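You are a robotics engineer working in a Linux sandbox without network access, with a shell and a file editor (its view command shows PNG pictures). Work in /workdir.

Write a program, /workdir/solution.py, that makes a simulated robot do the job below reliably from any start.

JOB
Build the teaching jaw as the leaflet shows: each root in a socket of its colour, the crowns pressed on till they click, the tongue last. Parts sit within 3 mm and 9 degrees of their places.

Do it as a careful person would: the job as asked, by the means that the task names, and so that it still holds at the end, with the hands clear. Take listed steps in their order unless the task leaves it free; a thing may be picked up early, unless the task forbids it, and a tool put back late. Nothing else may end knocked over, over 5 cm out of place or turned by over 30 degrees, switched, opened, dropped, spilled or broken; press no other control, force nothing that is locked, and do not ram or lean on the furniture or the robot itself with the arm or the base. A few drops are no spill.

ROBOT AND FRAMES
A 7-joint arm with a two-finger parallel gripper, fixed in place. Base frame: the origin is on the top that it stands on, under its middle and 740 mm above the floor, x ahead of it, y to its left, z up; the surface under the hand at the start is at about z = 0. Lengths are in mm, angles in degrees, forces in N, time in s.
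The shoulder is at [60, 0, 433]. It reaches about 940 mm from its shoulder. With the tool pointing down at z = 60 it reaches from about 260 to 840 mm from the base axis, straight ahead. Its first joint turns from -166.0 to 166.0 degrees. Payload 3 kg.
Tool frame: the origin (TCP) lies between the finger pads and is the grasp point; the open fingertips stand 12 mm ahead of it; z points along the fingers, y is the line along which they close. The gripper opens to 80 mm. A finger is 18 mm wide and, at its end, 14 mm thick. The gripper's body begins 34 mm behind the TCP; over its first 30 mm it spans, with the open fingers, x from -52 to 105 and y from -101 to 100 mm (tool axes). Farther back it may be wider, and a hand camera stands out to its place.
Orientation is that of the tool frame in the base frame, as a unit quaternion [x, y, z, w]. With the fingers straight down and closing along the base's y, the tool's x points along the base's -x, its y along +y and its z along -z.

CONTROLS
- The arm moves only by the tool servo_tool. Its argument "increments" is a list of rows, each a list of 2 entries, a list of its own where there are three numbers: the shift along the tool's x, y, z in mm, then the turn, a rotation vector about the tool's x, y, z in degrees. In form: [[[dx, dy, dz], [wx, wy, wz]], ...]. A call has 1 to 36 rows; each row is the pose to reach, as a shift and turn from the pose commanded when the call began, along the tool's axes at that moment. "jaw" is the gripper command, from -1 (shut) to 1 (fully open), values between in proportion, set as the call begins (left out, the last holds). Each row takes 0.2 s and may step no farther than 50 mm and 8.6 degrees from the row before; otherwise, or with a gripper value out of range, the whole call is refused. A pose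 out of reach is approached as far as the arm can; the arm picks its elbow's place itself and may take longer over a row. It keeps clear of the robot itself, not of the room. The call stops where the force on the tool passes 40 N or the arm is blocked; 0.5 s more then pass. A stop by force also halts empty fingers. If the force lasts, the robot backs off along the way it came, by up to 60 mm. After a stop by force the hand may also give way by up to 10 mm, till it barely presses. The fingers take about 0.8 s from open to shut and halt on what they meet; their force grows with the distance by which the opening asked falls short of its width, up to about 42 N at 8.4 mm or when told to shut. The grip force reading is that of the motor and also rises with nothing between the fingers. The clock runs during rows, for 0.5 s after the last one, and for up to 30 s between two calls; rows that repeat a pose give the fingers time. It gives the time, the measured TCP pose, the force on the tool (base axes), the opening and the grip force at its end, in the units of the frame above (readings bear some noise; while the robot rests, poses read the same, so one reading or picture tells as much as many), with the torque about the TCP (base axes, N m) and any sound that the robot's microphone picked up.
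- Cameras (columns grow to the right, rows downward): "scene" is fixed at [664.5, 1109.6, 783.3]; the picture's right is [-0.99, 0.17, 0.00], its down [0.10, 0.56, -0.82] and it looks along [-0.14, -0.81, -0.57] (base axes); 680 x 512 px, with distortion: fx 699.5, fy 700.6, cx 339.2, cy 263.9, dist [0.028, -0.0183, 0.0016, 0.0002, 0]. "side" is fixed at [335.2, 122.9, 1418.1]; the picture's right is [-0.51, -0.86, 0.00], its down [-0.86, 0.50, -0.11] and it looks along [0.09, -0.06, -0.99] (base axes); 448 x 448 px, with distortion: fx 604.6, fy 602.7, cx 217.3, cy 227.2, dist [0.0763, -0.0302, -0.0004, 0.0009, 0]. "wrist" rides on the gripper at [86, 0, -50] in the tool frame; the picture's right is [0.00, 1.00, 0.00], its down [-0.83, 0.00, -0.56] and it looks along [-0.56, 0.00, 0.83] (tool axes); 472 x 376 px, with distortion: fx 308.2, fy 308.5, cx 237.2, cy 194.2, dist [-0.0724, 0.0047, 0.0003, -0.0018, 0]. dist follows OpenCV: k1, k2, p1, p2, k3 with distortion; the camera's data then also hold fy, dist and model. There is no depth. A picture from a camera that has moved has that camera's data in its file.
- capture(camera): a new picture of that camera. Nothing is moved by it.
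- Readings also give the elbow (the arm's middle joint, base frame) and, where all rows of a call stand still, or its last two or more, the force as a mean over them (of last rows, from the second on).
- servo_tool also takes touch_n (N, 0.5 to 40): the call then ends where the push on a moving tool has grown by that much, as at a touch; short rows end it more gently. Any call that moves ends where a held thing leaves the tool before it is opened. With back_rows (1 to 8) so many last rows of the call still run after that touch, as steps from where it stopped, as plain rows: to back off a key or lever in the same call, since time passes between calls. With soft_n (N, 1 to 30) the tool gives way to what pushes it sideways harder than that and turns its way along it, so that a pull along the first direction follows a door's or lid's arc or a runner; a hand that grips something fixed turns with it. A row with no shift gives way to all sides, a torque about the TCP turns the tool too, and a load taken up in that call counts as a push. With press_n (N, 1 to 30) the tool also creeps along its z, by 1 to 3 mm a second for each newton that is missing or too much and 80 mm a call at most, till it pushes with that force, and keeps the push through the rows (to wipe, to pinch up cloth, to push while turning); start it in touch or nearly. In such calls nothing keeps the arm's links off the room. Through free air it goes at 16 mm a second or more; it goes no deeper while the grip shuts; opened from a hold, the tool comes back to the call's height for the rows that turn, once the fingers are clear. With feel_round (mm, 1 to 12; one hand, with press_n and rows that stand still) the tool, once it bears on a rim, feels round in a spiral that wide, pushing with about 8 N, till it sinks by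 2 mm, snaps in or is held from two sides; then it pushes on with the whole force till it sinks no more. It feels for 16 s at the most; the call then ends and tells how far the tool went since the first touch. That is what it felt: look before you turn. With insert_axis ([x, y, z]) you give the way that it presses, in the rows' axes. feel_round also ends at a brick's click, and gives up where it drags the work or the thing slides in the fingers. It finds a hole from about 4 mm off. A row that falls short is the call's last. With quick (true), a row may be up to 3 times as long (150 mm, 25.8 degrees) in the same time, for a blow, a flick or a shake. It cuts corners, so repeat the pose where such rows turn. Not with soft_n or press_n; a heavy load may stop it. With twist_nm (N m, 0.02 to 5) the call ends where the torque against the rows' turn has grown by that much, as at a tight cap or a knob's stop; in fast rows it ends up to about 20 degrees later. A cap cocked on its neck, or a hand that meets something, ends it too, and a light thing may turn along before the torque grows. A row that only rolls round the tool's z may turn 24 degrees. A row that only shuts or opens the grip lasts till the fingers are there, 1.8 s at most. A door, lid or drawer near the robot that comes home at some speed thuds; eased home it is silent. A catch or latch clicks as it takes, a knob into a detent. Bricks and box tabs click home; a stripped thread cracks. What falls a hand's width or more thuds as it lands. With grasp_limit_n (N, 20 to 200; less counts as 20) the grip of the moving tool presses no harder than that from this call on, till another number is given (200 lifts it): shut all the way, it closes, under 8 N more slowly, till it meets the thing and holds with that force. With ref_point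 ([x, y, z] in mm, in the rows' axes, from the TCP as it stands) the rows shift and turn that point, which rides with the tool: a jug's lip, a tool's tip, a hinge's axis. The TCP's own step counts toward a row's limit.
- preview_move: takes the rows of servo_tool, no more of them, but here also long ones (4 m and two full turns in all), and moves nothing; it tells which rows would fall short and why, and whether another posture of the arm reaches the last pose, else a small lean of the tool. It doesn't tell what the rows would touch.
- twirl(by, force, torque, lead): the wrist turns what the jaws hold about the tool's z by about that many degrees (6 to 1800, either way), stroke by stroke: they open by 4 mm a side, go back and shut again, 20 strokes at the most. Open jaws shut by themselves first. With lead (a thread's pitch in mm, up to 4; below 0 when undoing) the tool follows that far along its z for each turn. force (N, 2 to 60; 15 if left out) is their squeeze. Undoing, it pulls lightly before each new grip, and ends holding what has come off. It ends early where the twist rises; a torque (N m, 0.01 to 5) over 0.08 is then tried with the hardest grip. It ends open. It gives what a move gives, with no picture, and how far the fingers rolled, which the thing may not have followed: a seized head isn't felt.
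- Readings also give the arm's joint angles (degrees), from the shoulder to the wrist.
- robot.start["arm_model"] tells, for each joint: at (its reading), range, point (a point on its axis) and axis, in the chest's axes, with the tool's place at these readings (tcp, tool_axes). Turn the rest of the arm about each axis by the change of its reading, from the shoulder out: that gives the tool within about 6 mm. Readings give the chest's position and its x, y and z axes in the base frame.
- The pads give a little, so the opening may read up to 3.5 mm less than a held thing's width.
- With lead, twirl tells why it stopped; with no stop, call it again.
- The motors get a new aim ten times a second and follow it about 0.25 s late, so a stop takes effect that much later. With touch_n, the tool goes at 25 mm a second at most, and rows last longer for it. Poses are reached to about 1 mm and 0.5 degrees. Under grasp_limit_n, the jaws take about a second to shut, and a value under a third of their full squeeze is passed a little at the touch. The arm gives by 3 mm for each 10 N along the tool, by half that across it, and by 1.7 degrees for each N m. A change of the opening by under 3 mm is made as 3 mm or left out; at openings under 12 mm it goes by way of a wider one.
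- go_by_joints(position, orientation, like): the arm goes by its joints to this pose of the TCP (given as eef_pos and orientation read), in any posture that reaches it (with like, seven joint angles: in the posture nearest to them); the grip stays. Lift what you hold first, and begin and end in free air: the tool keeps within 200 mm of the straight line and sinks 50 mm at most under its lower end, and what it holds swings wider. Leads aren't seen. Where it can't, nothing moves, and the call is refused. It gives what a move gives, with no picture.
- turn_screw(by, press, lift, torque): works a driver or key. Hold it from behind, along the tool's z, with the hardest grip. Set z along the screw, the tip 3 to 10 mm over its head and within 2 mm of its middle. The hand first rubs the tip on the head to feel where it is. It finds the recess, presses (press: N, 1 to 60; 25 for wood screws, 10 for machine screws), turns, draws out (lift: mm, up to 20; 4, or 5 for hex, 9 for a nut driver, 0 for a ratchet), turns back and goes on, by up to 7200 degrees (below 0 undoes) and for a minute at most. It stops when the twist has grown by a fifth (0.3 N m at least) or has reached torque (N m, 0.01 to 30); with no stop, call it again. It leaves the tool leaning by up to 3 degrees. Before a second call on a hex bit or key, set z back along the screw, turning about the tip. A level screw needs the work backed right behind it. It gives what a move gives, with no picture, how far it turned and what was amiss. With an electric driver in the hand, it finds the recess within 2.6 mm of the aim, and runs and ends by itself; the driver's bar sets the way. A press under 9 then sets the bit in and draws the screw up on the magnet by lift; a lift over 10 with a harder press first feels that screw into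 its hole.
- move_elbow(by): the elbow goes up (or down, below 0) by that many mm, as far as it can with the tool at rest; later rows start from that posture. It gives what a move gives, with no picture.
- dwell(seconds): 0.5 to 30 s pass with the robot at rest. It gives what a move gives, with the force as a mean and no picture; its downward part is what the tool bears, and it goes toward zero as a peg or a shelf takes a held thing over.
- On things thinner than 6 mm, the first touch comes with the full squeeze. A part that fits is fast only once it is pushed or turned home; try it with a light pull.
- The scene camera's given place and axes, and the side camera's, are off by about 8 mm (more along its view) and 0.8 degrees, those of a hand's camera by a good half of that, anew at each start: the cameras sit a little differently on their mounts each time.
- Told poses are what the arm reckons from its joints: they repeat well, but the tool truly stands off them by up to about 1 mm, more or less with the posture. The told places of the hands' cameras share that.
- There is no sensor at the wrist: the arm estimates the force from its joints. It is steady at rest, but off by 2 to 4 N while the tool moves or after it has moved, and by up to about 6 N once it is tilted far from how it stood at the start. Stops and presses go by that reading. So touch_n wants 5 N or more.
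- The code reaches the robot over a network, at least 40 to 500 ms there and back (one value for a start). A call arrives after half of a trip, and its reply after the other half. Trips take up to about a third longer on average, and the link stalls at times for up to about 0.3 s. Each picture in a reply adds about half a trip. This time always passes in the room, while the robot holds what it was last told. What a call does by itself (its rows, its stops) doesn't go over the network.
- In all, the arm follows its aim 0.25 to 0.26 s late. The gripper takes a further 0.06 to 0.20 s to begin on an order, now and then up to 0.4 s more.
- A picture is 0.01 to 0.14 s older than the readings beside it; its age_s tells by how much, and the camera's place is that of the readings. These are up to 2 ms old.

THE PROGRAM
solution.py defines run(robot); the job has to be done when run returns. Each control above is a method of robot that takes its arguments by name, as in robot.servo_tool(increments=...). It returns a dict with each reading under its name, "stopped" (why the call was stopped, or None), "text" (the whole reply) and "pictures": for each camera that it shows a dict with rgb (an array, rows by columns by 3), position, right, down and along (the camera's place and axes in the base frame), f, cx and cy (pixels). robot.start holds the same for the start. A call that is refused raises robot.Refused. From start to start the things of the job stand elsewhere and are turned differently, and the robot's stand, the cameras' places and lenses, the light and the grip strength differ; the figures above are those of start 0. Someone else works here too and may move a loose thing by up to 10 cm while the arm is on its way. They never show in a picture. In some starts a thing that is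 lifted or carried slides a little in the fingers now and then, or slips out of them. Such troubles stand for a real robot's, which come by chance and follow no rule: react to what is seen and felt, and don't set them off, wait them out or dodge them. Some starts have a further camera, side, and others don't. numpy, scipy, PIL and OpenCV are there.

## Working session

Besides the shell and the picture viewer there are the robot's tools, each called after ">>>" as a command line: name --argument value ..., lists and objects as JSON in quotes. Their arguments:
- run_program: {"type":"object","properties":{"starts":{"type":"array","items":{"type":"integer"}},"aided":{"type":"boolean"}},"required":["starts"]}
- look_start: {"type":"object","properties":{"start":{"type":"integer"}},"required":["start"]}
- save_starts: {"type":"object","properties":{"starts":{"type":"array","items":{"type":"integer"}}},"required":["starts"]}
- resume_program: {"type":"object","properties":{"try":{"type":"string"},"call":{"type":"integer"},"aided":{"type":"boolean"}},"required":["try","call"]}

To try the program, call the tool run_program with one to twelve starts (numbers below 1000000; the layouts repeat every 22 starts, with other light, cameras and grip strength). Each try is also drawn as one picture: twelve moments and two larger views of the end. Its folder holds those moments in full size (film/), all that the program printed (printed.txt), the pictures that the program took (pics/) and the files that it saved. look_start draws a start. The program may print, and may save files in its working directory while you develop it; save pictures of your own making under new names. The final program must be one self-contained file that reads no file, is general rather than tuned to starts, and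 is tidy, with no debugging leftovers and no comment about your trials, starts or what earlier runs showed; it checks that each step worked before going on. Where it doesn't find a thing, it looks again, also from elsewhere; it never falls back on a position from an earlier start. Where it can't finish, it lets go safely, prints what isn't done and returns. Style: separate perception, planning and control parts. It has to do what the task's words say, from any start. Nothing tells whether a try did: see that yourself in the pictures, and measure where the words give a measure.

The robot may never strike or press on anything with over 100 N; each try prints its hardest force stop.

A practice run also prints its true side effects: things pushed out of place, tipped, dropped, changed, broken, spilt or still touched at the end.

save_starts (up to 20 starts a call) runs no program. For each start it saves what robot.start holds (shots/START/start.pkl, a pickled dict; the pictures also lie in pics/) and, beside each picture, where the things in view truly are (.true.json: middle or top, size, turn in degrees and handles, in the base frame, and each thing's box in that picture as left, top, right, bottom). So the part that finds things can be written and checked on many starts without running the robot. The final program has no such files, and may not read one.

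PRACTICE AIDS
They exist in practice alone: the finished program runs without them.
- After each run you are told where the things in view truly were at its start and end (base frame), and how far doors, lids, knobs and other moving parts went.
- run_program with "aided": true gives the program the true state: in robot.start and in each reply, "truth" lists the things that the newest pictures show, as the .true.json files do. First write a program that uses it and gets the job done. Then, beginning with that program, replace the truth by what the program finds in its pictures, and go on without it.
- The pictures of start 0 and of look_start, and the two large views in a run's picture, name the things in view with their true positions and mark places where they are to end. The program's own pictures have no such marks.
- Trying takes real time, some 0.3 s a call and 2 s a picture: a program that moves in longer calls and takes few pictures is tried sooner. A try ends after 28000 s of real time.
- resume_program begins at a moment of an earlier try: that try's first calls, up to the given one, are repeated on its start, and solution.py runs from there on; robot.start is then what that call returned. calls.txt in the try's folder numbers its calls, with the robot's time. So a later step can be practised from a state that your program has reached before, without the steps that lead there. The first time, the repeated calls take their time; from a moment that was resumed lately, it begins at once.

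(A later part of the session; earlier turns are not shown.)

```bash
cd /workdir && cat src/31_plan.py src/32_grasp.py
```

```text
# ======================================================================================
# Planning: room, routes and viewpoints
# ======================================================================================

TRANSIT_ROOM = 18


def downward(position, heading, lean=0.0):
    """Tool pose with the fingers down; the camera looks along the heading, and a lean tips the fingers that way."""
    return flat(*position, heading) @ pose(turn=(0, 180 - lean, 0))


def aimed(target, heading, pitch, distance):
    """Tool pose whose camera looks at the target from that distance, by pitch off the vertical."""
    return downward(target, heading, pitch - CAMERA_PITCH) @ pose(
        -CAMERA_MOUNT[:3, 3] - distance * CAMERA_MOUNT[:3, 2])


def carried(tools, balls):
    """The balls of the hand in the base frame, for each tool pose."""
    centres = balls[..., :3] @ tools[..., :3, :3].swapaxes(-1, -2) + tools[..., None, :3, 3]
    return np.concatenate([centres, np.broadcast_to(balls[..., 3:], centres[..., :1].shape)], -1)


def room(balls, things, far=30):
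    """Each ball's clearance from the table and the things; beyond far it isn't told."""
    centres, radii = balls[..., :3], balls[..., 3]
    gaps = np.minimum(centres[..., 2], radii + far)
    for thing in things:
        local = place(inverse(thing.pose), centres)
        near = (np.abs(local - thing.shape.middle) - thing.shape.half).max(-1) < gaps
        if near.any():
            along = local[near] @ FACETS.T
            gaps[near] = np.min([gaps[near]] + [(along - bounds).max(1) for bounds in thing.shape.bounds], 0)
    return gaps - radii


class Planner:
    def __init__(self, kinematics):
        self.kinematics = kinematics

    def links(self, q):
        """The forearm and wrist as balls, for each posture."""
        _, points, axes = self.kinematics.forward(q)
        elbow, wrist = points[:, 3], points[:, 5]
        centres = [elbow + share * (wrist - elbow) for share in (0, 0.3, 0.55, 0.8)]
        centres += [wrist + side * axes[:, 5] for side in (-60, 0, 60)]
        return np.dstack([np.stack(centres, 1), np.tile([80, 70, 70, 75, 62, 62, 62], (len(elbow), 1))])

    def reach(self, tools, things, near):
        """For each tool pose, its best posture and that posture's cost, infinite where there is none."""
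        q, valid = self.kinematics.postures(tools)
        valid[valid] = room(self.links(q[valid]), things).min(1, initial=99) > 8
        cost = np.where(valid, self.kinematics.strain(q) + np.abs(q - near).max(2) / 250, np.inf)
        return q[np.arange(len(q)), cost.argmin(1)], cost.min(1)

    def routes(self, start, goal, hand, things):
        """Yields lists of postures through which the arm can swing from start to goal, the simplest first."""
        def clearance(q):
            tools = self.kinematics.forward(q)[0]
            return room(np.hstack([carried(tools, hand), self.links(q)]), things).min(1), tools[:, :3, 3]

        @functools.cache
        def free(a, b):
            turn = np.abs(stops[b] - stops[a]).max()
            share = np.linspace(0, 1, int(turn / 2) + 6)[:, None]
            gaps, path = clearance(stops[a] + share * (stops[b] - stops[a]))
            stray = np.linalg.norm(path - path[0] - share * (path[-1] - path[0]), axis=1).max()
            sink = min(path[0, 2], path[-1, 2]) - path[:, 2].min()
            gone, left = (np.linalg.norm(path - end, axis=1) for end in path[[0, -1]])
            needed = np.minimum(gaps[0] - 1 + 0.15 * gone, gaps[-1] - 1 + 0.15 * left).clip(max=TRANSIT_ROOM)
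            return (gaps >= needed).all() and stray < 180 and sink < 40

        stops = [start, goal]
        if free(0, 1):
            yield [goal]
        stops += list(self.waypoints(start, goal))
        vias = 2 + np.flatnonzero(clearance(np.array(stops[2:]))[0] > TRANSIT_ROOM)
        for count in (1, 2):
            chains = [(0, *chain, 1) for chain in itertools.permutations(vias, count)]
            chains.sort(key=lambda chain: np.abs(np.diff([stops[k] for k in chain], axis=0)).sum())
            for chain in chains:
                if all(free(*leg) for leg in zip(chain, chain[1:])):
                    yield [stops[k] for k in chain[1:]]

    def waypoints(self, start, goal):
        """Postures above the start, the goal and the way between them, and tall postures facing either."""
        seeds = np.repeat(start + np.array([[0], [0.5], [1]]) * (goal - start), 3, 0)
        tools = self.kinematics.forward(seeds)[0]
        outward = tools[:, :2, 3] - self.kinematics.shoulder[:2]
        rise = np.tile([50, 120, 220], 3)
        radius = np.linalg.norm(outward, axis=1)
        tools[:, :2, 3] += unit(outward) * np.clip(radius.clip(380, 700) - radius, -rise / 2, rise / 2)[:, None]
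        tools[:, 2, 3] += rise
        q, valid = self.kinematics.solve(tools, seeds)
        facing = np.degrees(np.arctan2(outward[:, 1], outward[:, 0]))
        tall = [(facing[k], -8, 0, 138, 0, 50, seeds[k, 6]) for k in (0, 3, 6)]
        return np.vstack([q[valid], tall])

    def viewpoints(self, tools, spots, count, views, things, occluders, camera, start):
        """Yields (tool, posture) for the candidates that add the most new sight of the spots, best first."""
        def sight(cameras):
            rays = (spots - cameras[:, None, :3, 3])
            local = rays @ cameras[:, :3, :3]
            pixels = (local @ camera.K.T)[..., :2] / local[..., 2:].clip(1)
            framed = ((pixels > 25) & (pixels < (camera.size[0] - 25, FINGER_ROW))).all(2) & (local[..., 2] > 1)
            for k in np.flatnonzero(framed.any(1)):
                framed[k, framed[k]] = ~hidden(cameras[k, :3, 3], spots[framed[k]], occluders)
            return unit(rays), framed * np.minimum(1, sharp / np.linalg.norm(rays, axis=2)) ** 1.5

        tools = tools[room(carried(tools, hand_balls(80)), things).min(1) > TRANSIT_ROOM]
        if not len(tools):
            return
        q, cost = self.reach(tools, things, start)
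        tools, q = tools[np.isfinite(cost)], q[np.isfinite(cost)]
        if not len(tools):
            return
        sharp = 1.2 * (tools @ CAMERA_MOUNT)[:, 2, 3].min()
        directions, worth = sight(np.array([*(tools @ CAMERA_MOUNT), *(view.pose for view in views)]))
        chosen = list(range(len(tools), len(worth)))
        for _ in range(count):
            alike = np.exp((np.einsum("csk,psk->cps", directions[:len(tools)], directions[chosen]) - 1) / 0.25)
            gain = (worth[:len(tools)] / (0.5 + ((0.15 + alike) * worth[chosen]).sum(1)) ** 2).sum(1)
            gain /= 1 + 0.5 * self.kinematics.strain(q) + np.abs(q - start).max(1) / 400
            gain[[k for k in chosen if k < len(tools)]] = 0
            if gain.max() <= 0:
                return
            chosen.append(gain.argmax())
            start = q[chosen[-1]]
            yield tools[chosen[-1]], start



# ======================================================================================
# Planning: grasps, and transfers of a part to its seat or to a spot for a better grasp
# ======================================================================================

CARRY_HEIGHT = 88
GRIP_PLAY = 9
LEANS = np.array([10, *range(20, 71, 5), 80, *range(90, 181, 15)])
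# Ways out of a site, once the hand has risen clear of the part: straight up, or slanting to get from under something.
EXITS = [UP] + [place(flat(0, 0, 0, heading), unit(np.array([1, 0, 0.7]))) for heading in range(0, 360, 45)]


@dataclass(eq=False)
class Grasp:
    """The tool's pose in the part's frame, and the width between the pads."""
    pose: np.ndarray
    width: float

    @property
    def lean(self):
        return 180 - tilt_of(self.pose)


@dataclass(eq=False)
class Site:
    """Where a grasp takes or leaves a part, and how the arm gets there: from the hover by way of the entry."""
    grasp: Grasp
    rest: np.ndarray
    cost: float = 0.0
    seat: int = None
    entry: np.ndarray = None
    hover: np.ndarray = None
    posture: np.ndarray = None

    @property
    def tool(self):
        return self.rest @ self.grasp.pose


def cheapest(sites):
    return sorted((site for site in sites if site.cost < np.inf), key=lambda site: site.cost)


@functools.lru_cache(100)
def grasps_along(kind, heading, roll):
    """Poses, widths and costs of the grasps that close along one direction and meet the kind well inside the pads."""
    frame = flat(0, 0, kind.grip, heading) @ pose(turn=(roll, 0, 0))
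    cells = block(np.arange(-24, 25), [0], np.arange(-28, 23))
    front, back = np.full(len(cells), -np.inf), np.full(len(cells), np.inf)
    for piece in kind.pieces:
        sides = ConvexHull(place(inverse(frame), piece)).equations
        facing = sides[:, 1] + 1e-9
        crossing = -(cells @ sides[:, :3].T + sides[:, 3]) / facing
        low, high = crossing[:, facing < 0].max(1), crossing[:, facing > 0].min(1)
        front, back = np.where(low < high, [np.maximum(front, high), np.minimum(back, low)], [front, back])
    cells, front, back = (values[front > back] for values in (cells, front, back))
    askew = abs(wrap(heading, 90))
    found = []
    for lean in (0, *LEANS, *-LEANS):
        shifts = np.unique(block(-np.sign(lean) * np.array([0, 4, 7, 9, 11]), [0], [-12, -8, -4, 0, 3, 6, 9]), axis=0)
        turned = downward((0, 0, 0), 0, lean)
        inset = ((9, 1, 12) - np.abs((cells - shifts[:, None]) @ turned[:3, :3]))[..., ::2].min(-1)
        (near, far), inner = ((np.where(inset > edge, back, 99).min(1), np.where(inset > edge, front, -99).max(1))
                              for edge in (0, 2.5))
        width = far - near
        slope = width - (inner[1] - inner[0])
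        costs = (abs(lean) / 30 + askew / 15 + min(askew / 5, 1) + abs(roll) / 4 + np.abs(shifts).sum(1) / 10
                 + 2 * slope)
        poses = np.tile(turned, (len(shifts), 1, 1))
        poses[:, :3, 3] = shifts + np.outer(near + far, (0, 0.5, 0))
        good = ((inset > 2.5).sum(1) > 20) & (slope < 1.5) & (width < 80 - GRIP_PLAY)
        found.append((frame @ poses[good], width[good], costs[good]))
    return [np.concatenate(column) for column in zip(*found)]


def closings(part):
    """Groups of closing directions (heading, roll) in the part's frame, the soundest first."""
    headings = range(0, 360, 15)
    groups = [[(heading, 0) for heading in headings if abs(wrap(heading, 90)) in askew]
              for askew in ([0], [15], [30, 45])]
    if tilt_of(part.pose) > 5:
        level_heading = round(np.degrees(np.arctan2(part.pose[2, 1], part.pose[2, 0])))
        groups[0] += [(level_heading, 0), (level_heading + 180, 0)]
    groups += [list(itertools.product(headings, (-roll, roll))) for roll in (10, 20)]
    return groups + [list(itertools.product(range(0, 360, 5), (-roll, roll))) for roll in (6, 16)]


def lowered(kind, T):
    """The pose moved up or down till the part's lowest corner is on the table."""
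    return shifted(T, -place(T, kind.corners)[:, 2].min() * UP)


class Transfers:
    """Plans how to move one part: a source and a target site with the same grasp."""

    def __init__(self, planner, scene, part, start):
        self.planner, self.scene, self.part, self.kind, self.start = planner, scene, part, part.shape, start
        self.things = [thing for thing in scene.things if thing is not part]
        self.closings = closings(part)
        self.taken = {}

    def hardship(self, paths, widths, things):
        """The cost of little room and a stretched arm along each path of tool poses; infinite where it can't be."""
        spare = self.planner.kinematics.spare(paths[:, 0])
        costs = np.where((spare > 4) & (paths[:, 0, 2, 2] < -0.3), np.exp(-np.abs(spare) / 12), np.inf)
        possible = np.flatnonzero(costs < np.inf)
        for batch in np.array_split(possible, len(possible) // 200 + 1) if len(possible) else ():
            hands = np.array([hand_balls(round(width + GRIP_PLAY)) for width in widths[batch]])
            gaps = room(carried(paths[batch], hands[:, None]), things, 12).min(1)
            margin = np.minimum(gaps[:, :FINGER_BALLS].min(1) - 0.3, gaps[:, FINGER_BALLS:].min(1) / 2.5 - 1)
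            costs[batch] += np.where(margin > 0, 0.5 / (0.4 + np.abs(margin)), np.inf)
        return costs

    def roomy(self, sites, path, things):
        if sites:
            paths, widths = np.array([path(site) for site in sites]), np.array([site.grasp.width for site in sites])
            for site, cost in zip(sites, self.hardship(paths, widths, things)):
                site.cost += cost
        return cheapest(sites)

    def leaving(self, site, direction):
        """A copy of the site with its way out in that direction."""
        balls = carried(site.tool, hand_balls(round(site.grasp.width)))
        lowest = min((balls[:, 2] - balls[:, 3]).min(), place(site.rest, self.kind.corners)[:, 2].min())
        entry = shifted(site.tool, 30 * UP)
        hover = shifted(entry, direction * max(0, CARRY_HEIGHT - 30 - lowest) / direction[2])
        return replace(site, entry=entry, hover=hover, cost=site.cost + 2 * (direction is not UP))

    def reachable(self, sites):
        kinematics = self.planner.kinematics
        low, costs = self.planner.reach(np.array([site.tool for site in sites]), self.things, self.start)
        high, valid = kinematics.solve(np.array([site.hover for site in sites]), low)
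        valid &= room(self.planner.links(high), self.things).min(1) > 8
        for site, cost, posture in zip(sites, np.where(valid, costs + kinematics.strain(high), np.inf), high):
            site.cost, site.posture = site.cost + cost, posture
        return cheapest(sites)

    def accessible(self, sites, things, limit, exits):
        """The cheapest of the sites from which the hand gets out, and which the arm reaches all the way."""
        def way_out(site):
            return [shifted(start, share * (end - start)[:3, 3]) for share in (0.2, 0.45, 0.7, 1)
                    for start, end in ((site.tool, site.entry), (site.entry, site.hover))]

        chosen = []
        for first in range(0, min(len(sites), 3000), 50):
            options = [self.roomy([self.leaving(site, direction) for site in sites[first:first + 50]], way_out, things)
                       for direction in exits]
            batch = list({(site.grasp, id(site.rest)): site for site in cheapest(sum(options, []))[::-1]}.values())
            chosen += self.reachable(batch) if batch else []
            if len(chosen) >= limit:
                break
        return cheapest(chosen)[:limit]

    def sources(self, group, exits):
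        things = self.things + [self.part]
        if group not in self.taken:
            sites = []
            for closing in self.closings[group]:
                poses, widths, costs = grasps_along(self.kind, *closing)
                costs = costs + self.hardship((self.part.pose @ poses)[:, None], widths, things)
                sites += [Site(Grasp(poses[k], widths[k]), self.part.pose, costs[k])
                          for k in np.flatnonzero(costs < np.inf)]
            self.taken[group] = cheapest(sites)
        if (group, len(exits)) not in self.taken:
            self.taken[group, len(exits)] = self.accessible(self.taken[group], things, 150, exits)
        return self.taken[group, len(exits)]

    def target(self, sites):
        """The best of these target sites, or None."""
        found = self.accessible(self.roomy(sites, lambda site: [site.tool], self.things), self.things, 10, EXITS[:1])
        return found[0] if found else None

    def best(self, targets_of, groups, count):
        """The cheapest pair of a source and a target, from the first group of closings that has one, or None."""
        for group, exits in itertools.product(range(groups), (EXITS[:1], EXITS[1:])):
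            sources = {source.grasp: source for source in self.sources(group, exits)[:count]}
            if target := self.target([replace(target, cost=target.cost + source.cost)
                                      for source in sources.values() for target in targets_of(source.grasp)]):
                return sources[target.grasp], target
        return None

    def seats(self, grasp):
        """A root may be let go a little above its socket's floor; what is pressed on needs a straight grasp."""
        if not self.kind.rooted and grasp.lean > 14:
            return []
        return [Site(grasp, self.scene.seat(self.kind, seat) @ flat(0, 0, rise, yaw), rise / 4, seat)
                for seat in self.scene.open_seats(self.kind) for yaw in ((0,) if self.kind.keyed else (0, 180))
                for rise in ((0, 6, 12, 15) if self.kind.rooted else (0,))]

    def free_spots(self):
        """Spots on the table, well within reach and clear of all things, the nearest first."""
        spots = level(0, 25).reshape(-1, 3)
        radius = np.linalg.norm(spots - self.planner.kinematics.shoulder * (1, 1, 0), axis=1)
        spots = spots[(radius > 340) & (radius < 660) & (self.scene.table.margin(spots) > 80)]
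        clear = np.min([depth(spots + 8 * UP, thing) for thing in self.things], 0) - self.kind.radius
        away = np.linalg.norm(spots - self.part.middle, axis=1)
        rating = np.where((clear > 15) & (away > 50), clear.clip(max=80) - away / 8, -np.inf)
        chosen = []
        while len(chosen) < 4 and rating.max() > -np.inf:
            chosen.append(spots[rating.argmax()])
            rating[np.linalg.norm(spots - chosen[-1], axis=1) < 70] = -np.inf
        return chosen

    def on_table(self, grasp, attitude, cost):
        attitude = lowered(self.kind, attitude)
        if (attitude @ grasp.pose)[2, 2] > -0.3:
            return []
        return [Site(grasp, flat(*spot, yaw) @ attitude, cost + rank / 4)
                for rank, spot in enumerate(self.free_spots) for yaw in range(0, 360, 60)]

    def standing(self, grasp):
        """Sites that stand the part up; a broad one may be let go at a tilt, and rights itself."""
        tilts = (0,) if self.kind.rooted or grasp.lean < 50 else (0, 15, -15, 30, -30)
        return [site for tilt in tilts
                for site in self.on_table(grasp, pose(turn=tilt * grasp.pose[:3, 1]), abs(tilt) / 8)]

    def lying(self, grasp):
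        """Sites that lay the part on its side, in the open."""
        axis = unit(grasp.pose[:3, 1] * (1, 1, 0))
        return [site for tilt in (90, -90)
                for site in self.on_table(grasp, pose(turn=tilt * axis) @ pose(-self.kind.middle), 0)]

    def direct(self):
        return self.best(self.seats, 4 if self.kind.rooted else 1, 150)

    def aside(self):
        return self.best(self.standing, len(self.closings), 60)

    def plan(self):
        """Straight to the seat, unless that is much more awkward than standing the part up in the open first."""
        direct = self.direct()
        if direct and direct[1].cost < 7:
            return direct
        staged = self.aside()
        if staged and direct:
            there = Transfers(self.planner, self.scene, stood(Thing(self.kind, staged[1].rest), []), self.start)
            there.things = self.things
            onward = there.direct()
            risk = 2 * self.kind.radius / self.kind.half[0] - 3
            return staged if onward and staged[1].cost + onward[1].cost + risk < direct[1].cost else direct
        if staged or direct or tilt_of(self.part.pose) < 10:
            return staged or direct
        return self.best(self.lying, len(self.closings), 20)

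    def onward(self, grasp, to_seat):
        """The best target for a part that is already in the fingers, or None."""
        for targets_of in (self.seats, self.standing, self.lying)[not to_seat:]:
            if target := self.target(targets_of(grasp)):
                return target
        return None
```

```bash
cd /workdir && cat src/40_arm.py src/50_job.py dbg_tail.py sv.py
```

```text
# ======================================================================================
# Control
# ======================================================================================

SQUEEZE = 36


class Setback(Exception):
    """A step didn't go as planned."""


class Arm:
    def __init__(self, robot):
        self.robot = robot
        self.cameras = {name: Camera(picture) for name, picture in robot.start["pictures"].items()}
        self.read(robot.start)

    def read(self, reply, target=None):
        """Takes in the readings. Rows count from the commanded pose, which lies between target and reading."""
        self.pose = pose(reply["eef_pos"])
        self.pose[:3, :3] = Rotation.from_quat(reply["orientation"]).as_matrix()
        self.joints, self.gap = np.array(reply["joint angles"]), reply["finger_gap"]
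        self.stopped, self.heard = reply.get("stopped"), reply.get("heard") or ""
        self.commanded = self.pose
        if target is not None and not self.stopped and np.all(np.less(difference(self.pose, target), (2, 1))):
            self.commanded = between(self.pose, target, 0.6)

    def swing(self, target, posture):
        self.read(self.robot.go_by_joints(position=target[:3, 3].tolist(), like=np.asarray(posture).tolist(),
                                          orientation=Rotation.from_matrix(target[:3, :3]).as_quat().tolist()), target)

    def rows(self, target, speed, hold=1):
        distance, angle = difference(self.commanded, target)
        count = int(min(35 - hold, max(distance / (0.2 * speed), angle / 6)) + 1)
        steps = [inverse(self.commanded) @ between(self.commanded, target, min(1, k / count))
                 for k in range(1, count + hold + 1)]
        return [[step[:3, 3].tolist(), turn_of(step).tolist()] for step in steps]

    def reaches(self, target):
        return not self.robot.preview_move(increments=self.rows(target, 100, 0)).get("would fall short")

    def move(self, target, speed=120, hold=1, **options):
        """Goes along a straight line and tells whether it got there."""
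        self.read(self.robot.servo_tool(increments=self.rows(target, speed, hold), **options), target)
        return difference(self.pose, target)[0] < 2

    def feel(self, target, force=12):
        """Goes slowly along a straight line, as far as nothing resists."""
        return self.move(target, 25, touch_n=force)

    def stay(self, rows, **options):
        self.read(self.robot.servo_tool(increments=[[[0, 0, 0], [0, 0, 0]]] * rows, **options), self.commanded)

    def open(self, width):
        self.stay(1, jaw=float(np.clip(width / 40 - 1, -1, 1)))

    def shut(self):
        self.stay(2, jaw=-1, grasp_limit_n=SQUEEZE)

    def press(self, force, rows=6, **options):
        """Pushes straight down with that force."""
        self.stay(rows, press_n=force, insert_axis=(-self.pose[2, :3]).tolist(), **options)

    def look(self, name="wrist"):
        picture = self.robot.capture(camera=name)["pictures"][name]
        return View(self.cameras[name], picture, *((self.pose, self.gap) if name == "wrist" else ()))


# ======================================================================================
# The job
# ======================================================================================

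# Before the table has been seen, the hand keeps high; after that, above anything that a part could be.
UNSEEN = Thing(Shape("unseen things", [(None, block([170, 1300], [-1000, 1100], [0, 270])),
                                       (None, block([-300, 1300], [240, 1100], [0, 270])),
                                       (None, block([-300, 1300], [-1000, -150], [0, 270]))]), np.eye(4))
LOW_THINGS = Thing(Shape("low things", [(None, block([-300, 1300], [-1000, 1100], [0, 60]))]), np.eye(4))


class Job:
    def __init__(self, robot):
        self.arm = Arm(robot)
        self.planner = Planner(Kinematics(robot.start))
        self.scene = Scene()
        self.ceiling = UNSEEN
        self.held = None

    # ---- getting about

    @property
    def obstacles(self):
        return self.scene.things + [self.ceiling]

    def hand(self):
        """The hand, and the part that it holds, as balls."""
        balls = hand_balls(self.arm.gap)
        if self.held is None:
            return balls
        corners = place(self.held.pose, self.held.shape.corners[::5])
        return np.vstack([balls, np.c_[corners, np.ones(len(corners))]])

    def rise(self):
        """Lifts the hand straight up till it is clear of all low things."""
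        balls = carried(self.arm.pose[None], self.hand())[0]
        lift = CARRY_HEIGHT - (balls[:, 2] - balls[:, 3]).min()
        if lift > 3:
            self.arm.move(shifted(self.arm.commanded, lift * UP), 80)

    def travel(self, tool, posture):
        arm = self.arm
        for _ in range(3):
            start = arm.joints
            for route in itertools.islice(self.planner.routes(start, posture, self.hand(), self.obstacles), 6):
                try:
                    for stop in route:
                        arm.swing(tool if stop is route[-1] else self.planner.kinematics.forward(stop)[0][0], stop)
                        self.check_hold()
                    if difference(arm.pose, tool)[0] < 5:
                        return True
                    break
                except arm.robot.Refused:
                    if arm.joints is not start:
                        break
            else:
                return False
        return False

    def check_hold(self):
        if self.held is not None and self.arm.gap < self.held.shape.half[:2].min() * 0.8:
            raise Setback(f"the {self.held.shape.name} slipped out of the fingers")

    # ---- looking

    def tour(self, tools, spots, count):
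        """Views of the spots from the most telling of these tool poses."""
        stops = list(self.planner.viewpoints(tools, spots, count, [], self.obstacles, self.scene.standing,
                                             self.arm.cameras["wrist"], self.arm.joints))
        views = []
        while stops:
            tool, posture = stops.pop(np.argmin([np.abs(q - self.arm.joints).max() for _, q in stops]))
            if self.travel(tool, posture):
                views.append(self.arm.look())
        return views

    def overview(self, centre):
        spots = place(centre, block(np.arange(-500, 501, 50), np.arange(-320, 331, 50), [20]))
        spots = spots[(np.linalg.norm(spots[:, :2], axis=1) < 1000) & (depth(spots + 65 * UP, self.scene.stand) > 0)]
        places = place(centre, block(np.arange(-520, 521, 130), np.arange(-390, 391, 130), [305]))
        return self.tour(np.array([downward(at, heading) for at in places for heading in range(0, 360, 45)]), spots, 20)

    def close_views(self, target, spots, distances, count):
        tools = [aimed(target, heading, pitch, distance) for heading in range(0, 360, 30)
                 for pitch in (15, 34, 50) for distance in distances]
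        return self.tour(np.array(tools), spots, count)

    def jaw_views(self, count):
        jaw = self.scene.jaw.pose
        return self.close_views(place(jaw, (0, -10, 40)), place(jaw, [(x, y, 75) for x, y, _ in ARCH]), [235], count)

    def survey(self):
        arm, scene = self.arm, self.scene
        camera = arm.cameras["wrist"]
        if scene.jaw is None:
            wide = arm.look("scene")
            wide.camera.balance([wide])
            scene.jaw = spot_jaw([wide])
            arm.move(shifted(arm.pose, max(0, 310 - arm.pose[2, 3]) * UP))
        views = self.overview(scene.jaw.pose if scene.jaw else flat(470, 100, 0, 90))
        camera.balance(views)
        scene.jaw = spot_jaw(views)
        if scene.jaw is None:
            raise Setback("the jaw isn't to be seen")
        scene.jaw = fit_jaw(scene.jaw, views, calibrate=not scene.filled).thing
        for view in views:
            view.settle()
        scene.find_fixtures(views)
        self.ceiling = LOW_THINGS
        close = self.jaw_views(6)
        scene.jaw = fit_jaw(scene.jaw, views + close, scene.seated, calibrate=not scene.filled).thing
        for view in views + close:
            view.settle()
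        scene.find_fixtures(views)
        scene.find_all_parts(views + close)

    def inspect(self, centre, reach, count):
        """Looks closely at a square of the table."""
        target = np.r_[centre[:2], max(20, centre[2])]
        spots = target + block(*[np.linspace(-reach, reach, 5) * 0.6] * 2, [-10, 15])
        views = self.close_views(target, spots, np.array([1, 1.25]) * max(175, 2 * reach), count)
        if not self.scene.update(views, centre, reach + 30):
            self.survey()
        return views

    def search(self, kind, first=None):
        """Looks for a missing part: where it was lost, on the trays, and then all over the table."""
        scene = self.scene
        tiles = place(scene.jaw.pose, block(np.arange(-480, 481, 160), np.arange(-320, 321, 160), [20]))
        tiles = [tile for tile in tiles if scene.table.margin(tile) > 0 and depth(tile + 65 * UP, scene.stand) > -40]
        trays = [thing.middle for thing in scene.fixtures if thing.shape is TRAY]
        start = scene.jaw.middle if first is None else first
        tiles.sort(key=lambda tile: np.linalg.norm(tile - start))
        for centre in ([] if first is None else [first]) + trays + tiles:
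            self.inspect(centre, 110, 4)
            if scene.loose(kind):
                return True
        return False

    # ---- moving a part

    def plan(self, part):
        return Transfers(self.planner, self.scene, part, self.arm.joints).plan()

    def choose(self, kind):
        """Looks closely at a part of this kind, and gives it with those views and a plan to move it."""
        scene = self.scene
        if not scene.loose(kind) and not self.search(kind):
            raise Setback(f"no {kind.name} is to be seen")
        part = min(scene.loose(kind), key=lambda part: (tilt_of(part.pose) < 10, np.linalg.norm(part.middle - self.arm.pose[:3, 3])))
        views = self.inspect(part.middle, 40, 3)
        near = [other for other in scene.loose(kind) if np.linalg.norm(other.middle - part.middle) < 60]
        if not near:
            self.search(kind, part.middle)
            raise Setback(f"the {kind.name} isn't where it was")
        part = min(near, key=lambda other: np.linalg.norm(other.middle - part.middle))
        plan = self.plan(part)
        if plan is None:
            raise Setback(f"no way to take the {kind.name}")
        return part, views, plan

    def pick(self, part, views, source):
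        arm, scene, grasp = self.arm, self.scene, source.grasp
        if not self.travel(source.hover, source.posture):
            raise Setback(f"no way to the {part.shape.name}")
        view = arm.look()
        others = [thing for thing in around(part.middle, scene.things) if thing is not part]
        slack = UPRIGHT if tilt_of(part.pose) < 1 else FREE
        still = fit(part, [view], [1.5, 1], (1, 1, 1, 1, 1, 2), others)
        again = fit(part, views + [view], [1, 1, 0.8], slack, others)
        print("   hover", f"{still.support:.2f} {still.paint:.2f} {still.count}", np.round(difference(still.thing.pose, part.pose), 1), np.round(difference(again.thing.pose, part.pose), 1), f"{again.support:.2f} {again.paint:.2f}")
        if still.count > 30 and still.support * still.paint < 0.15:
            raise Setback(f"the {part.shape.name} has been moved")
        tool = again.thing.pose @ grasp.pose
        arm.open(grasp.width + GRIP_PLAY)
        arm.move(shifted(tool, (arm.pose[2, 3] - tool[2, 3]) * UP))
        if not arm.feel(tool) and not arm.feel(tool):
            raise Setback(f"the hand met something on the way down to the {part.shape.name}")
        arm.shut()
        print("   grip", arm.gap, round(grasp.width, 1))
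        if abs(arm.gap + 1.2 - grasp.width) > 4:
            raise Setback(f"the fingers didn't close on the {part.shape.name}")
        scene.forget(part)
        self.held = Thing(part.shape, inverse(grasp.pose))
        self.rise()
        self.check_hold()

    def measure_hold(self, view):
        """Finds how the part sits in the fingers."""
        tool = self.arm.pose
        found = fit(Thing(self.held.shape, tool @ self.held.pose), [view], [3, 2, 1, 0.7, 0.5], (1.5, 0.7, 2, 2, 4, 4), axes=tool[:3, :3])
        D = inverse(tool) @ found.thing.pose @ inverse(self.held.pose)
        print("   in hand", f"{found.support:.2f} {found.paint:.2f} {found.count}", D[:3, 3].round(1), turn_of(D).round(1))
        if found.support > 0.3:
            self.held = Thing(self.held.shape, inverse(tool) @ found.thing.pose)

    def sight_jaw(self, view):
        """The jaw as it shows from here, which takes up the small errors of the arm and its camera."""
        scene = self.scene
        others = scene.things + [Thing(self.held.shape, self.arm.pose @ self.held.pose)]
        others.remove(scene.jaw)
        body = fit(scene.jaw, [view], [2, 1.5, 1], (1, 1, 0.01, 0.01, 0.01, 0.5), others)
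        rims = fit(Thing(RIMS, scene.jaw.pose), [view], [1.5, 1, 0.7, 0.5], (1, 1, 0.01, 0.01, 0.01, 0.3), others)
        print("   jaw", f"{body.support:.2f} {body.count} rims {rims.support:.2f} {rims.count}", (body.thing.pose - scene.jaw.pose)[:2, 3].round(1), (rims.thing.pose - scene.jaw.pose)[:2, 3].round(1))
        return rims.thing.pose if rims.count > 60 and rims.support > 0.3 else scene.jaw.pose

    def put(self, target):
        arm, scene, kind = self.arm, self.scene, self.held.shape
        if not self.travel(target.hover, target.posture):
            raise Setback(f"no way to put the {kind.name} down")
        if target.seat is not None:
            low = shifted(target.tool, (76 - target.rest[2, 3]) * UP)
            arm.move(low, 60)
        view = arm.look()
        self.measure_hold(view)
        rest = target.rest
        if target.seat is not None:
            rest = self.sight_jaw(view) @ inverse(scene.jaw.pose) @ rest
        tool = rest @ inverse(self.held.pose)
        arm.move(shifted(tool, (arm.pose[2, 3] - tool[2, 3]) * UP), 60)
        self.check_hold()

        def short():
            return (arm.pose @ self.held.pose)[2, 3] - rest[2, 3]

        arm.feel(shifted(tool, -1.5 * UP))
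        print("   down", round(short(), 1), (arm.pose - tool)[:2, 3].round(1), arm.stopped, arm.heard)
        self.check_hold()
        if target.seat is not None and (kind.push or short() > 4):
            if short() > 8:
                arm.press(kind.push or 12, 4, feel_round=4)
                print("   felt", round(short(), 1), (arm.pose - tool)[:2, 3].round(1), arm.stopped, arm.heard)
            if kind.push and not arm.heard:
                arm.press(kind.push, 8)
                print("   pressed", round(short(), 1), (arm.pose - tool)[:2, 3].round(1), arm.stopped, arm.heard)
            if short() > 8:
                raise Setback(f"the {kind.name} doesn't go in")
            arm.move(shifted(arm.pose, 0.3 * UP), 25)
        arm.open(arm.gap + GRIP_PLAY)
        self.held = None
        if target.seat is None:
            scene.sightings.append(Fit(stood(Thing(kind, rest), []) if tilt_of(rest) < 40 else Thing(kind, rest), 1, 1, 99))
        else:
            scene.filled.add((kind, target.seat))
        self.rise()
        if target.seat is not None:
            view = arm.look()
            seat = Thing(kind, scene.seat(kind, target.seat))
            others = [thing for thing in scene.standing if np.abs(thing.pose - seat.pose).max() > 1e-6]
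            found = fit(seat, [view], [2, 1.5, 1], (0.7, 0.7, 3, 2, 2, 2), others)
            D = inverse(seat.pose) @ found.thing.pose
            print("   seated", f"{found.support:.2f} {found.paint:.2f} {found.count}", D[:3, 3].round(1), turn_of(D).round(1))

    def recover(self):
        arm = self.arm
        if self.held is not None and arm.gap > 5:
            raise RuntimeError("holding")
        self.held = None
        arm.open(arm.gap + GRIP_PLAY)
        self.rise()

    def build(self):
        self.survey()
        for kind in KINDS:
            for _ in range(len(kind.seats) + 4):
                if not self.scene.open_seats(kind):
                    break
                try:
                    part, views, (source, target) = self.choose(kind)
                    print(kind.name, part.middle.round(1), f"yaw {yaw_of(part.pose):.0f} tilt {tilt_of(part.pose):.0f} lean {source.grasp.lean} askew {source.grasp.askew} seat {target.seat} cost {target.cost:.1f}")
                    self.pick(part, views, source)
                    self.put(target)
                except Setback as setback:
                    print("SETBACK", setback)
                    self.recover()


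def run(robot):
    Job(robot).build()


# ---- development only
import pickle, time, traceback, builtins
_run, _LOG, _OUT, _STATE = run, [], open('out.txt', 'w', buffering=1), {}
np.set_printoptions(suppress=True, precision=2, linewidth=200)
def print(*a, **k):
    builtins.print(f'[{_STATE.get("calls", 0)} p{len(_LOG)} t{_STATE.get("clock", 0):.0f}]', *a, file=_OUT)
class _Spy:
    def __init__(s, r): s._r = r; s.start = r.start; s.Refused = r.Refused; s.last = r.start; s.f = open('calls2.txt', 'w', buffering=1)
    def __getattr__(s, n):
        f = getattr(s._r, n)
        def g(**k):
            _STATE['calls'] = _STATE.get('calls', 0) + 1
            try: o = f(**k)
            except s.Refused as e:
                s.f.write(f'{_STATE["calls"]} {n} REFUSED {e}\n'); raise
            if n == 'capture':
                p = dict(o['pictures'][k['camera']]); p['rgb'] = cv2.imencode('.png', p['rgb'])[1]
                job = _STATE.get('job'); sc = job.scene
                dump = lambda t: t and (t.shape.name, t.pose)
                _LOG.append(dict(call=n, name=k['camera'], pic=p, truth=o.get('truth'), eef_pos=s.last['eef_pos'], orientation=s.last['orientation'], gap=s.last['finger_gap'], joints=s.last['joint angles'], clock=s.last['clock'],
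                                 number=_STATE['calls'], jaw=dump(sc.jaw), fixtures=[dump(t) for t in sc.fixtures], sightings=[(dump(x.thing), x.support, x.paint, x.count) for x in sc.sightings],
                                 filled=[(a.name, b) for a, b in sc.filled], held=dump(job.held), correction=job.arm.cameras['wrist'].correction, cast=job.arm.cameras['wrist'].cast))
            elif n != 'preview_move':
                s.last = o; _STATE['clock'] = o['clock']
                kk = {a: b for a, b in k.items() if a not in ('increments', 'like', 'orientation', 'position')}
                s.f.write(f'{_STATE["calls"]} {n} {np.round(k["increments"][-1], 1).tolist() if "increments" in k else np.round(k.get("position", 0), 1)} {kk} -> t{o["clock"]} {o["eef_pos"]} F{o["ft_force"]} gap{o["finger_gap"]} gf{o["grasp_force"]} {o["stopped"]} {o.get("heard")} q{o["joint angles"]}\n')
            else: s.f.write(f'{_STATE["calls"]} preview {o.get("would fall short")}\n')
            return o
        return g
_init = Job.__init__
def _job_init(self, robot): _STATE['job'] = self; _init(self, robot)
Job.__init__ = _job_init
def run(robot):
    try: _run(_Spy(robot))
    except Exception: print(traceback.format_exc()); builtins.print(traceback.format_exc()[-300:])
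    finally:
        pickle.dump(dict(log=_LOG, start={k: v for k, v in robot.start.items()}), open('log.pkl', 'wb')); builtins.print('cpu', round(time.process_time()), 'filled', len(_STATE['job'].scene.filled), 'setbacks', open('out.txt').read().count('SETBACK'))
"""offline helpers for survey logs"""
import pickle, glob, sys, time
from prog import *
import prog, tl
np.set_printoptions(suppress=True, precision=2, linewidth=160)
def load(path):
    L = pickle.load(open(path, 'rb'))
    for e in L['log']:
        e['pic']['rgb'] = cv2.imdecode(e['pic']['rgb'], cv2.IMREAD_COLOR)
    return L
def survey_log(s): return load(f'/workdir/runs/{"010" if s <= 10 else "011"}_start{s}/log.pkl')
def tool_of(e):
    T = pose(e['eef_pos']); T[:3, :3] = Rotation.from_quat(e['orientation']).as_matrix(); return T
def views_of(L):
    cam = Camera(L['start']['pictures']['wrist'])
    V = []
    for e in L['log']:
        if e['name'] != 'wrist': continue
        v = View(cam, e['pic'], tool_of(e), e['gap'])
        v.rgb = cv2.remap(e['pic']['rgb'], *cam.maps, cv2.INTER_CUBIC, borderMode=cv2.BORDER_REPLICATE)
        V.append(v)
    return V
def truths(L):
    T = {}
    for src in [L['start'].get('truth')] + [e['truth'] for e in L['log']]:
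        if not src: continue
        for t in (src['things'] if isinstance(src, dict) else src):
            T.setdefault((t['name'], tuple(np.round(np.array(t['centre']) / 5))), t)
    return list(T.values())
def mosaic(imgs, cols):
    h = max(i.shape[0] for i in imgs); w = max(i.shape[1] for i in imgs)
    rows = -(-len(imgs) // cols); M = np.zeros((rows * h, cols * w, 3), np.uint8)
    for k, i in enumerate(imgs):
        M[k // cols * h:k // cols * h + i.shape[0], k % cols * w:k % cols * w + i.shape[1]] = i
    return M
def save(name, rgb): cv2.imwrite('/workdir/v/' + name + '.png', np.ascontiguousarray(rgb[..., ::-1]))
def overlay(v, things, zoom=3, centre=None, size=None, others=(), step=1.5, gain=1.0, col=(0,255,255)):
    img = (v.rgb.astype(np.float32) * gain).clip(0, 255).astype(np.uint8)
    if centre is None: x0 = y0 = 0; w, h = img.shape[1::-1]
    else:
        c = v.project(np.asarray(centre, float)); w = h = size
        x0, y0 = int(c[0] - w / 2), int(c[1] - h / 2)
    M = np.array([[zoom, 0, -x0 * zoom + (zoom - 1) / 2], [0, zoom, -y0 * zoom + (zoom - 1) / 2]], float)
    out = cv2.warpAffine(img, M, (int(w * zoom), int(h * zoom)), flags=cv2.INTER_CUBIC)
    for t in things:
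        if not v.faces(t): continue
        p, n, k = outline(v, t, others, step)
        for q in v.project(p) @ M[:, :2].T + M[:, 2]:
            x, y = int(round(q[0])), int(round(q[1]))
            if 0 <= x < out.shape[1] and 0 <= y < out.shape[0]: out[y, x] = col
    return out
def old_views(run, he, names=None):
    S = [s for s in pickle.load(open(f'/workdir/runs/{run}/shots.pkl', 'rb')) if names is None or s['name'] in names]
    cam = Camera(S[0]['pic']); cam.correction = pose(he[:3], he[3:]); V = []
    for s in S:
        v = View(cam, s['pic'], None, s['gap']); v.name = s['name']
        v.rgb = cv2.remap(s['pic']['rgb'], *cam.maps, cv2.INTER_CUBIC, borderMode=cv2.BORDER_REPLICATE); V.append(v)
    return V
HE0, HE16 = [4.04,4.56,-5.1,.34,-.16,.58], [2.71,-2.39,-1.7,.06,.21,.37]
J0, J16 = flat(425.77,57.65,0,-134.56), flat(290.38,289.52,0,-89.86)
SH={s.name:s for s in (STAND,JAW,LEAFLET,TRAY,GLOVE_BOX,JAR,*KINDS)}
def scene_of(s):
    L=survey_log(s); V=views_of(L); V[0].camera.balance(V); fx,c=pickle.load(open('/workdir/fix.pkl','rb'))[s]; V[0].camera.correction=c
    for v in V: v.settle()
    return L,V,[Thing(SH[n],T) for n,T in fx]

def scene12(s):
    L=load(f'/workdir/runs/012_start{s}/log.pkl'); V=views_of(L); V[0].camera.balance(V[:-6]); fx,c=pickle.load(open(f'/workdir/v/fix12_{s}.pkl','rb')); V[0].camera.correction=c
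    for v in V: v.settle()
    return L,V,[Thing(SH[n],T) for n,T in fx]
def scene(s): return scene12(s) if s in (0,5,6,7,9,12,14,20,21) else scene_of(s)
class Run:
    """a recorded job run: R.view(i), R.scene(i)"""
    def __init__(s,name):
        s.L=pickle.load(open(f'/workdir/runs/{name}/log.pkl','rb')); s.log=s.L['log']; s.cam=Camera(s.L['start']['pictures']['wrist'])
        for e in s.log[:40]:
            if e['name']=='wrist': View(s.cam,dict(e['pic'],rgb=np.zeros((376,472,3),np.uint8)),tool_of(e),e['gap'])
        s.cam.correction=s.log[-1]['correction']; s.cam.cast=s.log[-1]['cast']; s.table=None
    def view(s,i):
        e=s.log[i]; p=dict(e['pic'],rgb=cv2.imdecode(e['pic']['rgb'],cv2.IMREAD_COLOR))
        cam=s.cam if e['name']=='wrist' else Camera(p)
        v=View(cam,p,*((tool_of(e),e['gap']) if e['name']=='wrist' else ())); v.rgb=cv2.remap(p['rgb'],*cam.maps,cv2.INTER_CUBIC,borderMode=cv2.BORDER_REPLICATE); return v
    def scene(s,i,table=False):
        e=s.log[i]; S=Scene(); th=lambda d:d and Thing(SH[d[0]],d[1])
        S.jaw=th(e['jaw']); S.fixtures=[th(d) for d in e['fixtures']]; S.sightings=[Fit(th(d),a,b,c) for d,a,b,c in e['sightings']]; S.filled={(SH[n],k) for n,k in e['filled']}
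        if table:
            s.table=s.table or Table([s.view(k) for k in range(1,21)]); S.table=s.table
        return S
    def held(s,i):
        d=s.log[i]['held']; return d and Thing(SH[d[0]],tool_of(s.log[i])@d[1])
    def truth(s,i):
        tr=s.log[i]['truth']; return (tr['things'] if isinstance(tr,dict) else tr) or []
```

```bash
cd /workdir && ls runs | tail -30 && cat runs/013_start0/out.txt | cut -c1-170 | head -150 && cat t_plan.py
```

```text
010_start2
010_start3
010_start4
010_start5
010_start6
010_start7
010_start8
010_start9
011_start11
011_start12
011_start13
011_start14
011_start15
011_start16
011_start17
011_start18
011_start19
011_start20
011_start21
012_start0
012_start12
012_start14
012_start20
012_start21
012_start5
012_start6
012_start7
012_start9
013_start0
013_start9
[60 p30 t131] incisor [313.  -39.8  24.8] yaw 95 tilt 0 lean 20 askew 0.0 seat 0 cost 3.1
[62 p31 t137]    hover 0.76 0.78 63 [1.  0.8] [0.1 0.2] 0.62 0.64
[66 p31 t146]    grip 16.8 16.9
[71 p32 t154]    in hand 0.71 0.67 62 [-0.3  0.1  0.4] [0.6 0.6 0.2]
[71 p32 t154]    jaw 0.19 188 rims 0.14 197 [ 0.8 -0.1] [ 0.7 -0.2]
[73 p32 t159]    down -1.2 [ 0.1 -0. ] None 
[76 p33 t162]    seated 0.80 0.75 62 [ 0.2  0.4 -2.9] [-0.4  0.3 -0.2]
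[82 p36 t175] incisor [ 256.7 -111.3   28.8] yaw 131 tilt 0 lean 30 askew 0.0 seat 1 cost 3.2
[84 p37 t183]    hover 0.49 0.80 96 [0.5 0.8] [0.2 4.3] 0.47 0.69
[88 p37 t191]    grip 15.4 17.1
[92 p38 t197]    in hand 0.61 0.75 91 [-2.3 -0.7  2. ] [0.  3.5 1. ]
[92 p38 t197]    jaw 0.19 127 rims 0.13 123 [-0.2  0.1] [ 0.6 -0.5]
[94 p38 t202]    down -1.8 [ 0.  -0.1] None 
[97 p39 t206]    seated 0.82 0.50 22 [-0.1  0.2 -4.6] [-0.2 -0.1 -0.1]
[103 p42 t217] incisor [ 248.9 -203.5   24.8] yaw -36 tilt 0 lean 10 askew 0.0 seat 2 cost 4.4
[105 p43 t226]    hover 0.75 0.61 94 [0.2 0.3] [0.1 0.2] 0.68 0.69
[109 p43 t235]    grip 15.7 17.1
[113 p44 t243]    in hand 0.64 0.80 88 [0.  0.3 0.8] [0.4 1.6 1. ]
[113 p44 t243]    jaw 0.19 142 rims 0.13 170 [0.  0.6] [0.2 0.8]
[115 p44 t248]    down -1.3 [0.4 0.3] None 
[118 p45 t251]    seated 0.54 0.58 51 [ 0.1  0.3 -3.7] [ 0.7 -0.3  0.5]
[127 p48 t265] incisor [ 359.4 -338.1   24.8] yaw 35 tilt 0 lean 0 askew 0.0 seat 3 cost 4.0
[130 p49 t272]    hover 0.71 0.89 84 [0.6 0.8] [0.1 0.1] 0.66 0.78
[134 p49 t281]    grip 15.7 17.1
[139 p50 t291]    in hand 0.64 0.61 84 [-2.1 -0.   1.7] [-0.5  2.2  0.7]
[139 p50 t291]    jaw 0.18 156 rims 0.14 143 [-0.2  0.1] [0.8 0.1]
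[141 p50 t296]    down -1.7 [0.3 0. ] None 
[144 p51 t300]    seated 0.81 0.70 45 [-0.1  0.1 -4.7] [ 0.4 -0.3 -0.2]
[203 p80 t404] canine [ 331.8 -110.7   30.2] yaw -136 tilt 0 lean 0 askew 0.0 seat 0 cost 2.8
[205 p81 t439]    hover 0.59 0.77 77 [0.5 0.5] [0.7 1.1] 0.55 0.70
[209 p81 t448]    grip 19.6 21.0
[213 p82 t455]    in hand 0.53 0.79 86 [ 0.8 -0.2 -0.4] [-0.3  1.4 -0.2]
[213 p82 t455]    jaw 0.42 151 rims 0.46 102 [-0.1  0.2] [-0.1  0.6]
[215 p82 t460]    down 0.4 [-0.3 -0.1] stopped in row 13: the force on the tool changed by as much as was asked; the commanded pose now lies on the row's line, as far alo
[218 p83 t464]    seated 0.75 0.64 58 [ 0.4 -0.2  0.5] [ 0.5 -0.3  0.2]
[225 p86 t475] canine [475.5 340.7  26.2] yaw -20 tilt 0 lean 0 askew 0.0 seat 1 cost 3.2
[227 p87 t483]    hover 0.72 0.79 93 [0.3 0.2] [0.1 0.2] 0.69 0.80
[231 p87 t492]    grip 19.6 21.0
[235 p88 t498]    in hand 0.50 0.87 86 [ 1.3  0.3 -0.1] [0.2 1.3 1. ]
[235 p88 t498]    jaw 0.42 145 rims 0.41 128 [-0.8 -0.1] [-0.8  0.1]
[237 p88 t504]    down 0.9 [-0.2 -0.5] stopped in row 13: the force on the tool changed by as much as was asked; the commanded pose now lies on the row's line, as far alo
[240 p89 t506]    seated 0.75 0.59 75 [ 0.3 -0.7  0.1] [ 0.1 -0.2 -0.1]
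[246 p92 t516] premolar [277.9 223.5  24. ] yaw 128 tilt 0 lean 0 askew 0.0 seat 1 cost 1.5
[248 p93 t525]    hover 0.68 0.89 107 [0.3 0.4] [0.1 0.5] 0.66 0.84
[252 p93 t534]    grip 22.7 24.8
[257 p94 t541]    in hand 0.69 0.78 94 [-1.5 -0.1  1.8] [-0.  -0.2 -0.7]
[257 p94 t541]    jaw 0.45 146 rims 0.48 127 [-0.5  0.5] [-0.2  0.6]
[259 p94 t546]    down 16.5 [-0.2  0. ] stopped in row 10: the force on the tool changed by as much as was asked; the commanded pose now lies on the row's line, as far al
[260 p94 t563]    felt 16.5 [ 1.2 -2.1] None 
[260 p94 t563] SETBACK the premolar doesn't go in
[260 p94 t563] Traceback (most recent call last):
  File "solution.py", line 1689, in build
    self.put(target)
    ~~~~~~~~^^^^^^^^
  File "solution.py", line 1654, in put
    raise Setback(f"the {kind.name} doesn't go in")
<run_path>.Setback: the premolar doesn't go in

During handling of the above exception, another exception occurred:

Traceback (most recent call last):
  File "solution.py", line 1732, in run
    try: _run(_Spy(robot))
         ~~~~^^^^^^^^^^^^^
  File "solution.py", line 1696, in run
    Job(robot).build()
    ~~~~~~~~~~~~~~~~^^
  File "solution.py", line 1692, in build
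    self.recover()
    ~~~~~~~~~~~~^^
  File "solution.py", line 1674, in recover
    raise RuntimeError("holding")
RuntimeError: holding

from sv import *
K={'model '+k.name:k for k in KINDS}
def world(s):
    L,V,fx=scene(s); S=Scene(); S.jaw=fx[1]; S.fixtures=fx[2:]; S.table=Table(V)
    P=[Fit(Thing(SH[n],T),a,b,400) for n,T,a,b in pickle.load(open(f'v/parts{s}.pkl','rb'))]
    for t in truths(L):
        if t['name'] in K and t['tilt']<3:
            k=K[t['name']]; c=np.array(t['centre'],float); z=4 if c[2]-k.middle[2]>2.2 else 0
            P=[p for p in P if np.linalg.norm(p.thing.middle-c)>15]+[Fit(Thing(k,flat(c[0],c[1],z,t['yaw'])),1,1,400)]
    S.sightings=P
    return L,S
def tell(m):
    a,b=m; g=a.grasp; y=g.pose[:3,1]
    return f'lean{g.lean:.0f} askew{abs(wrap(np.degrees(np.arctan2(y[1],y[0])),90)):.0f} roll{np.degrees(np.arcsin(y[2])):.0f} w{g.width:.1f} tcp{g.pose[:3,3].round()} tools {180-tilt_of(a.tool):.0f}->{180-tilt_of(b.tool):.0f} cost{b.cost:.1f} '+('SLANT ' if np.abs(a.hover-a.entry)[:2,3].max()>1 else '')+(f'seat{b.seat} z{b.rest[2,3]:.0f}' if b.seat is not None else f'TABLE {b.rest[:2,3].round()} tilt{tilt_of(b.rest):.0f}')
if __name__=='__main__':
  for s in map(int,sys.argv[1:]):
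    L,S=world(s); pl=Planner(Kinematics(L['start'])); q=pl.kinematics.home; t0=time.time(); n=0
    for kind in KINDS:
        for _ in range(12):
            parts=sorted(S.loose(kind),key=lambda p:-tilt_of(p.pose))
            if not parts: break
            for p in parts:
                t1=time.time(); m=Transfers(pl,S,p,q).plan()
                if m: break
            if not m: print(s,' NO PLAN',kind.name,[p.middle.round() for p in parts],[round(tilt_of(p.pose)) for p in parts]); S.sightings=[f for f in S.sightings if f.thing is not p]; continue
            a,b=m; n+=1
            if b.seat is None or a.grasp.lean>41 or b.cost>6: print(s,' ',kind.name,p.middle.round(),f'tilt{tilt_of(p.pose):.0f}',tell(m),f'{time.time()-t1:.1f}s')
            S.sightings=[f for f in S.sightings if f.thing is not p]; q=b.posture
            if b.seat is None: S.sightings.append(Fit(Thing(kind,b.rest if tilt_of(b.rest)>40 else stood(Thing(kind,b.rest),[]).pose),1,1,400))
            else: S.filled.add((kind,b.seat))
    print(s,'done',len(S.filled),'moves',n,f'{time.time()-t0:.0f}s',flush=True)
```

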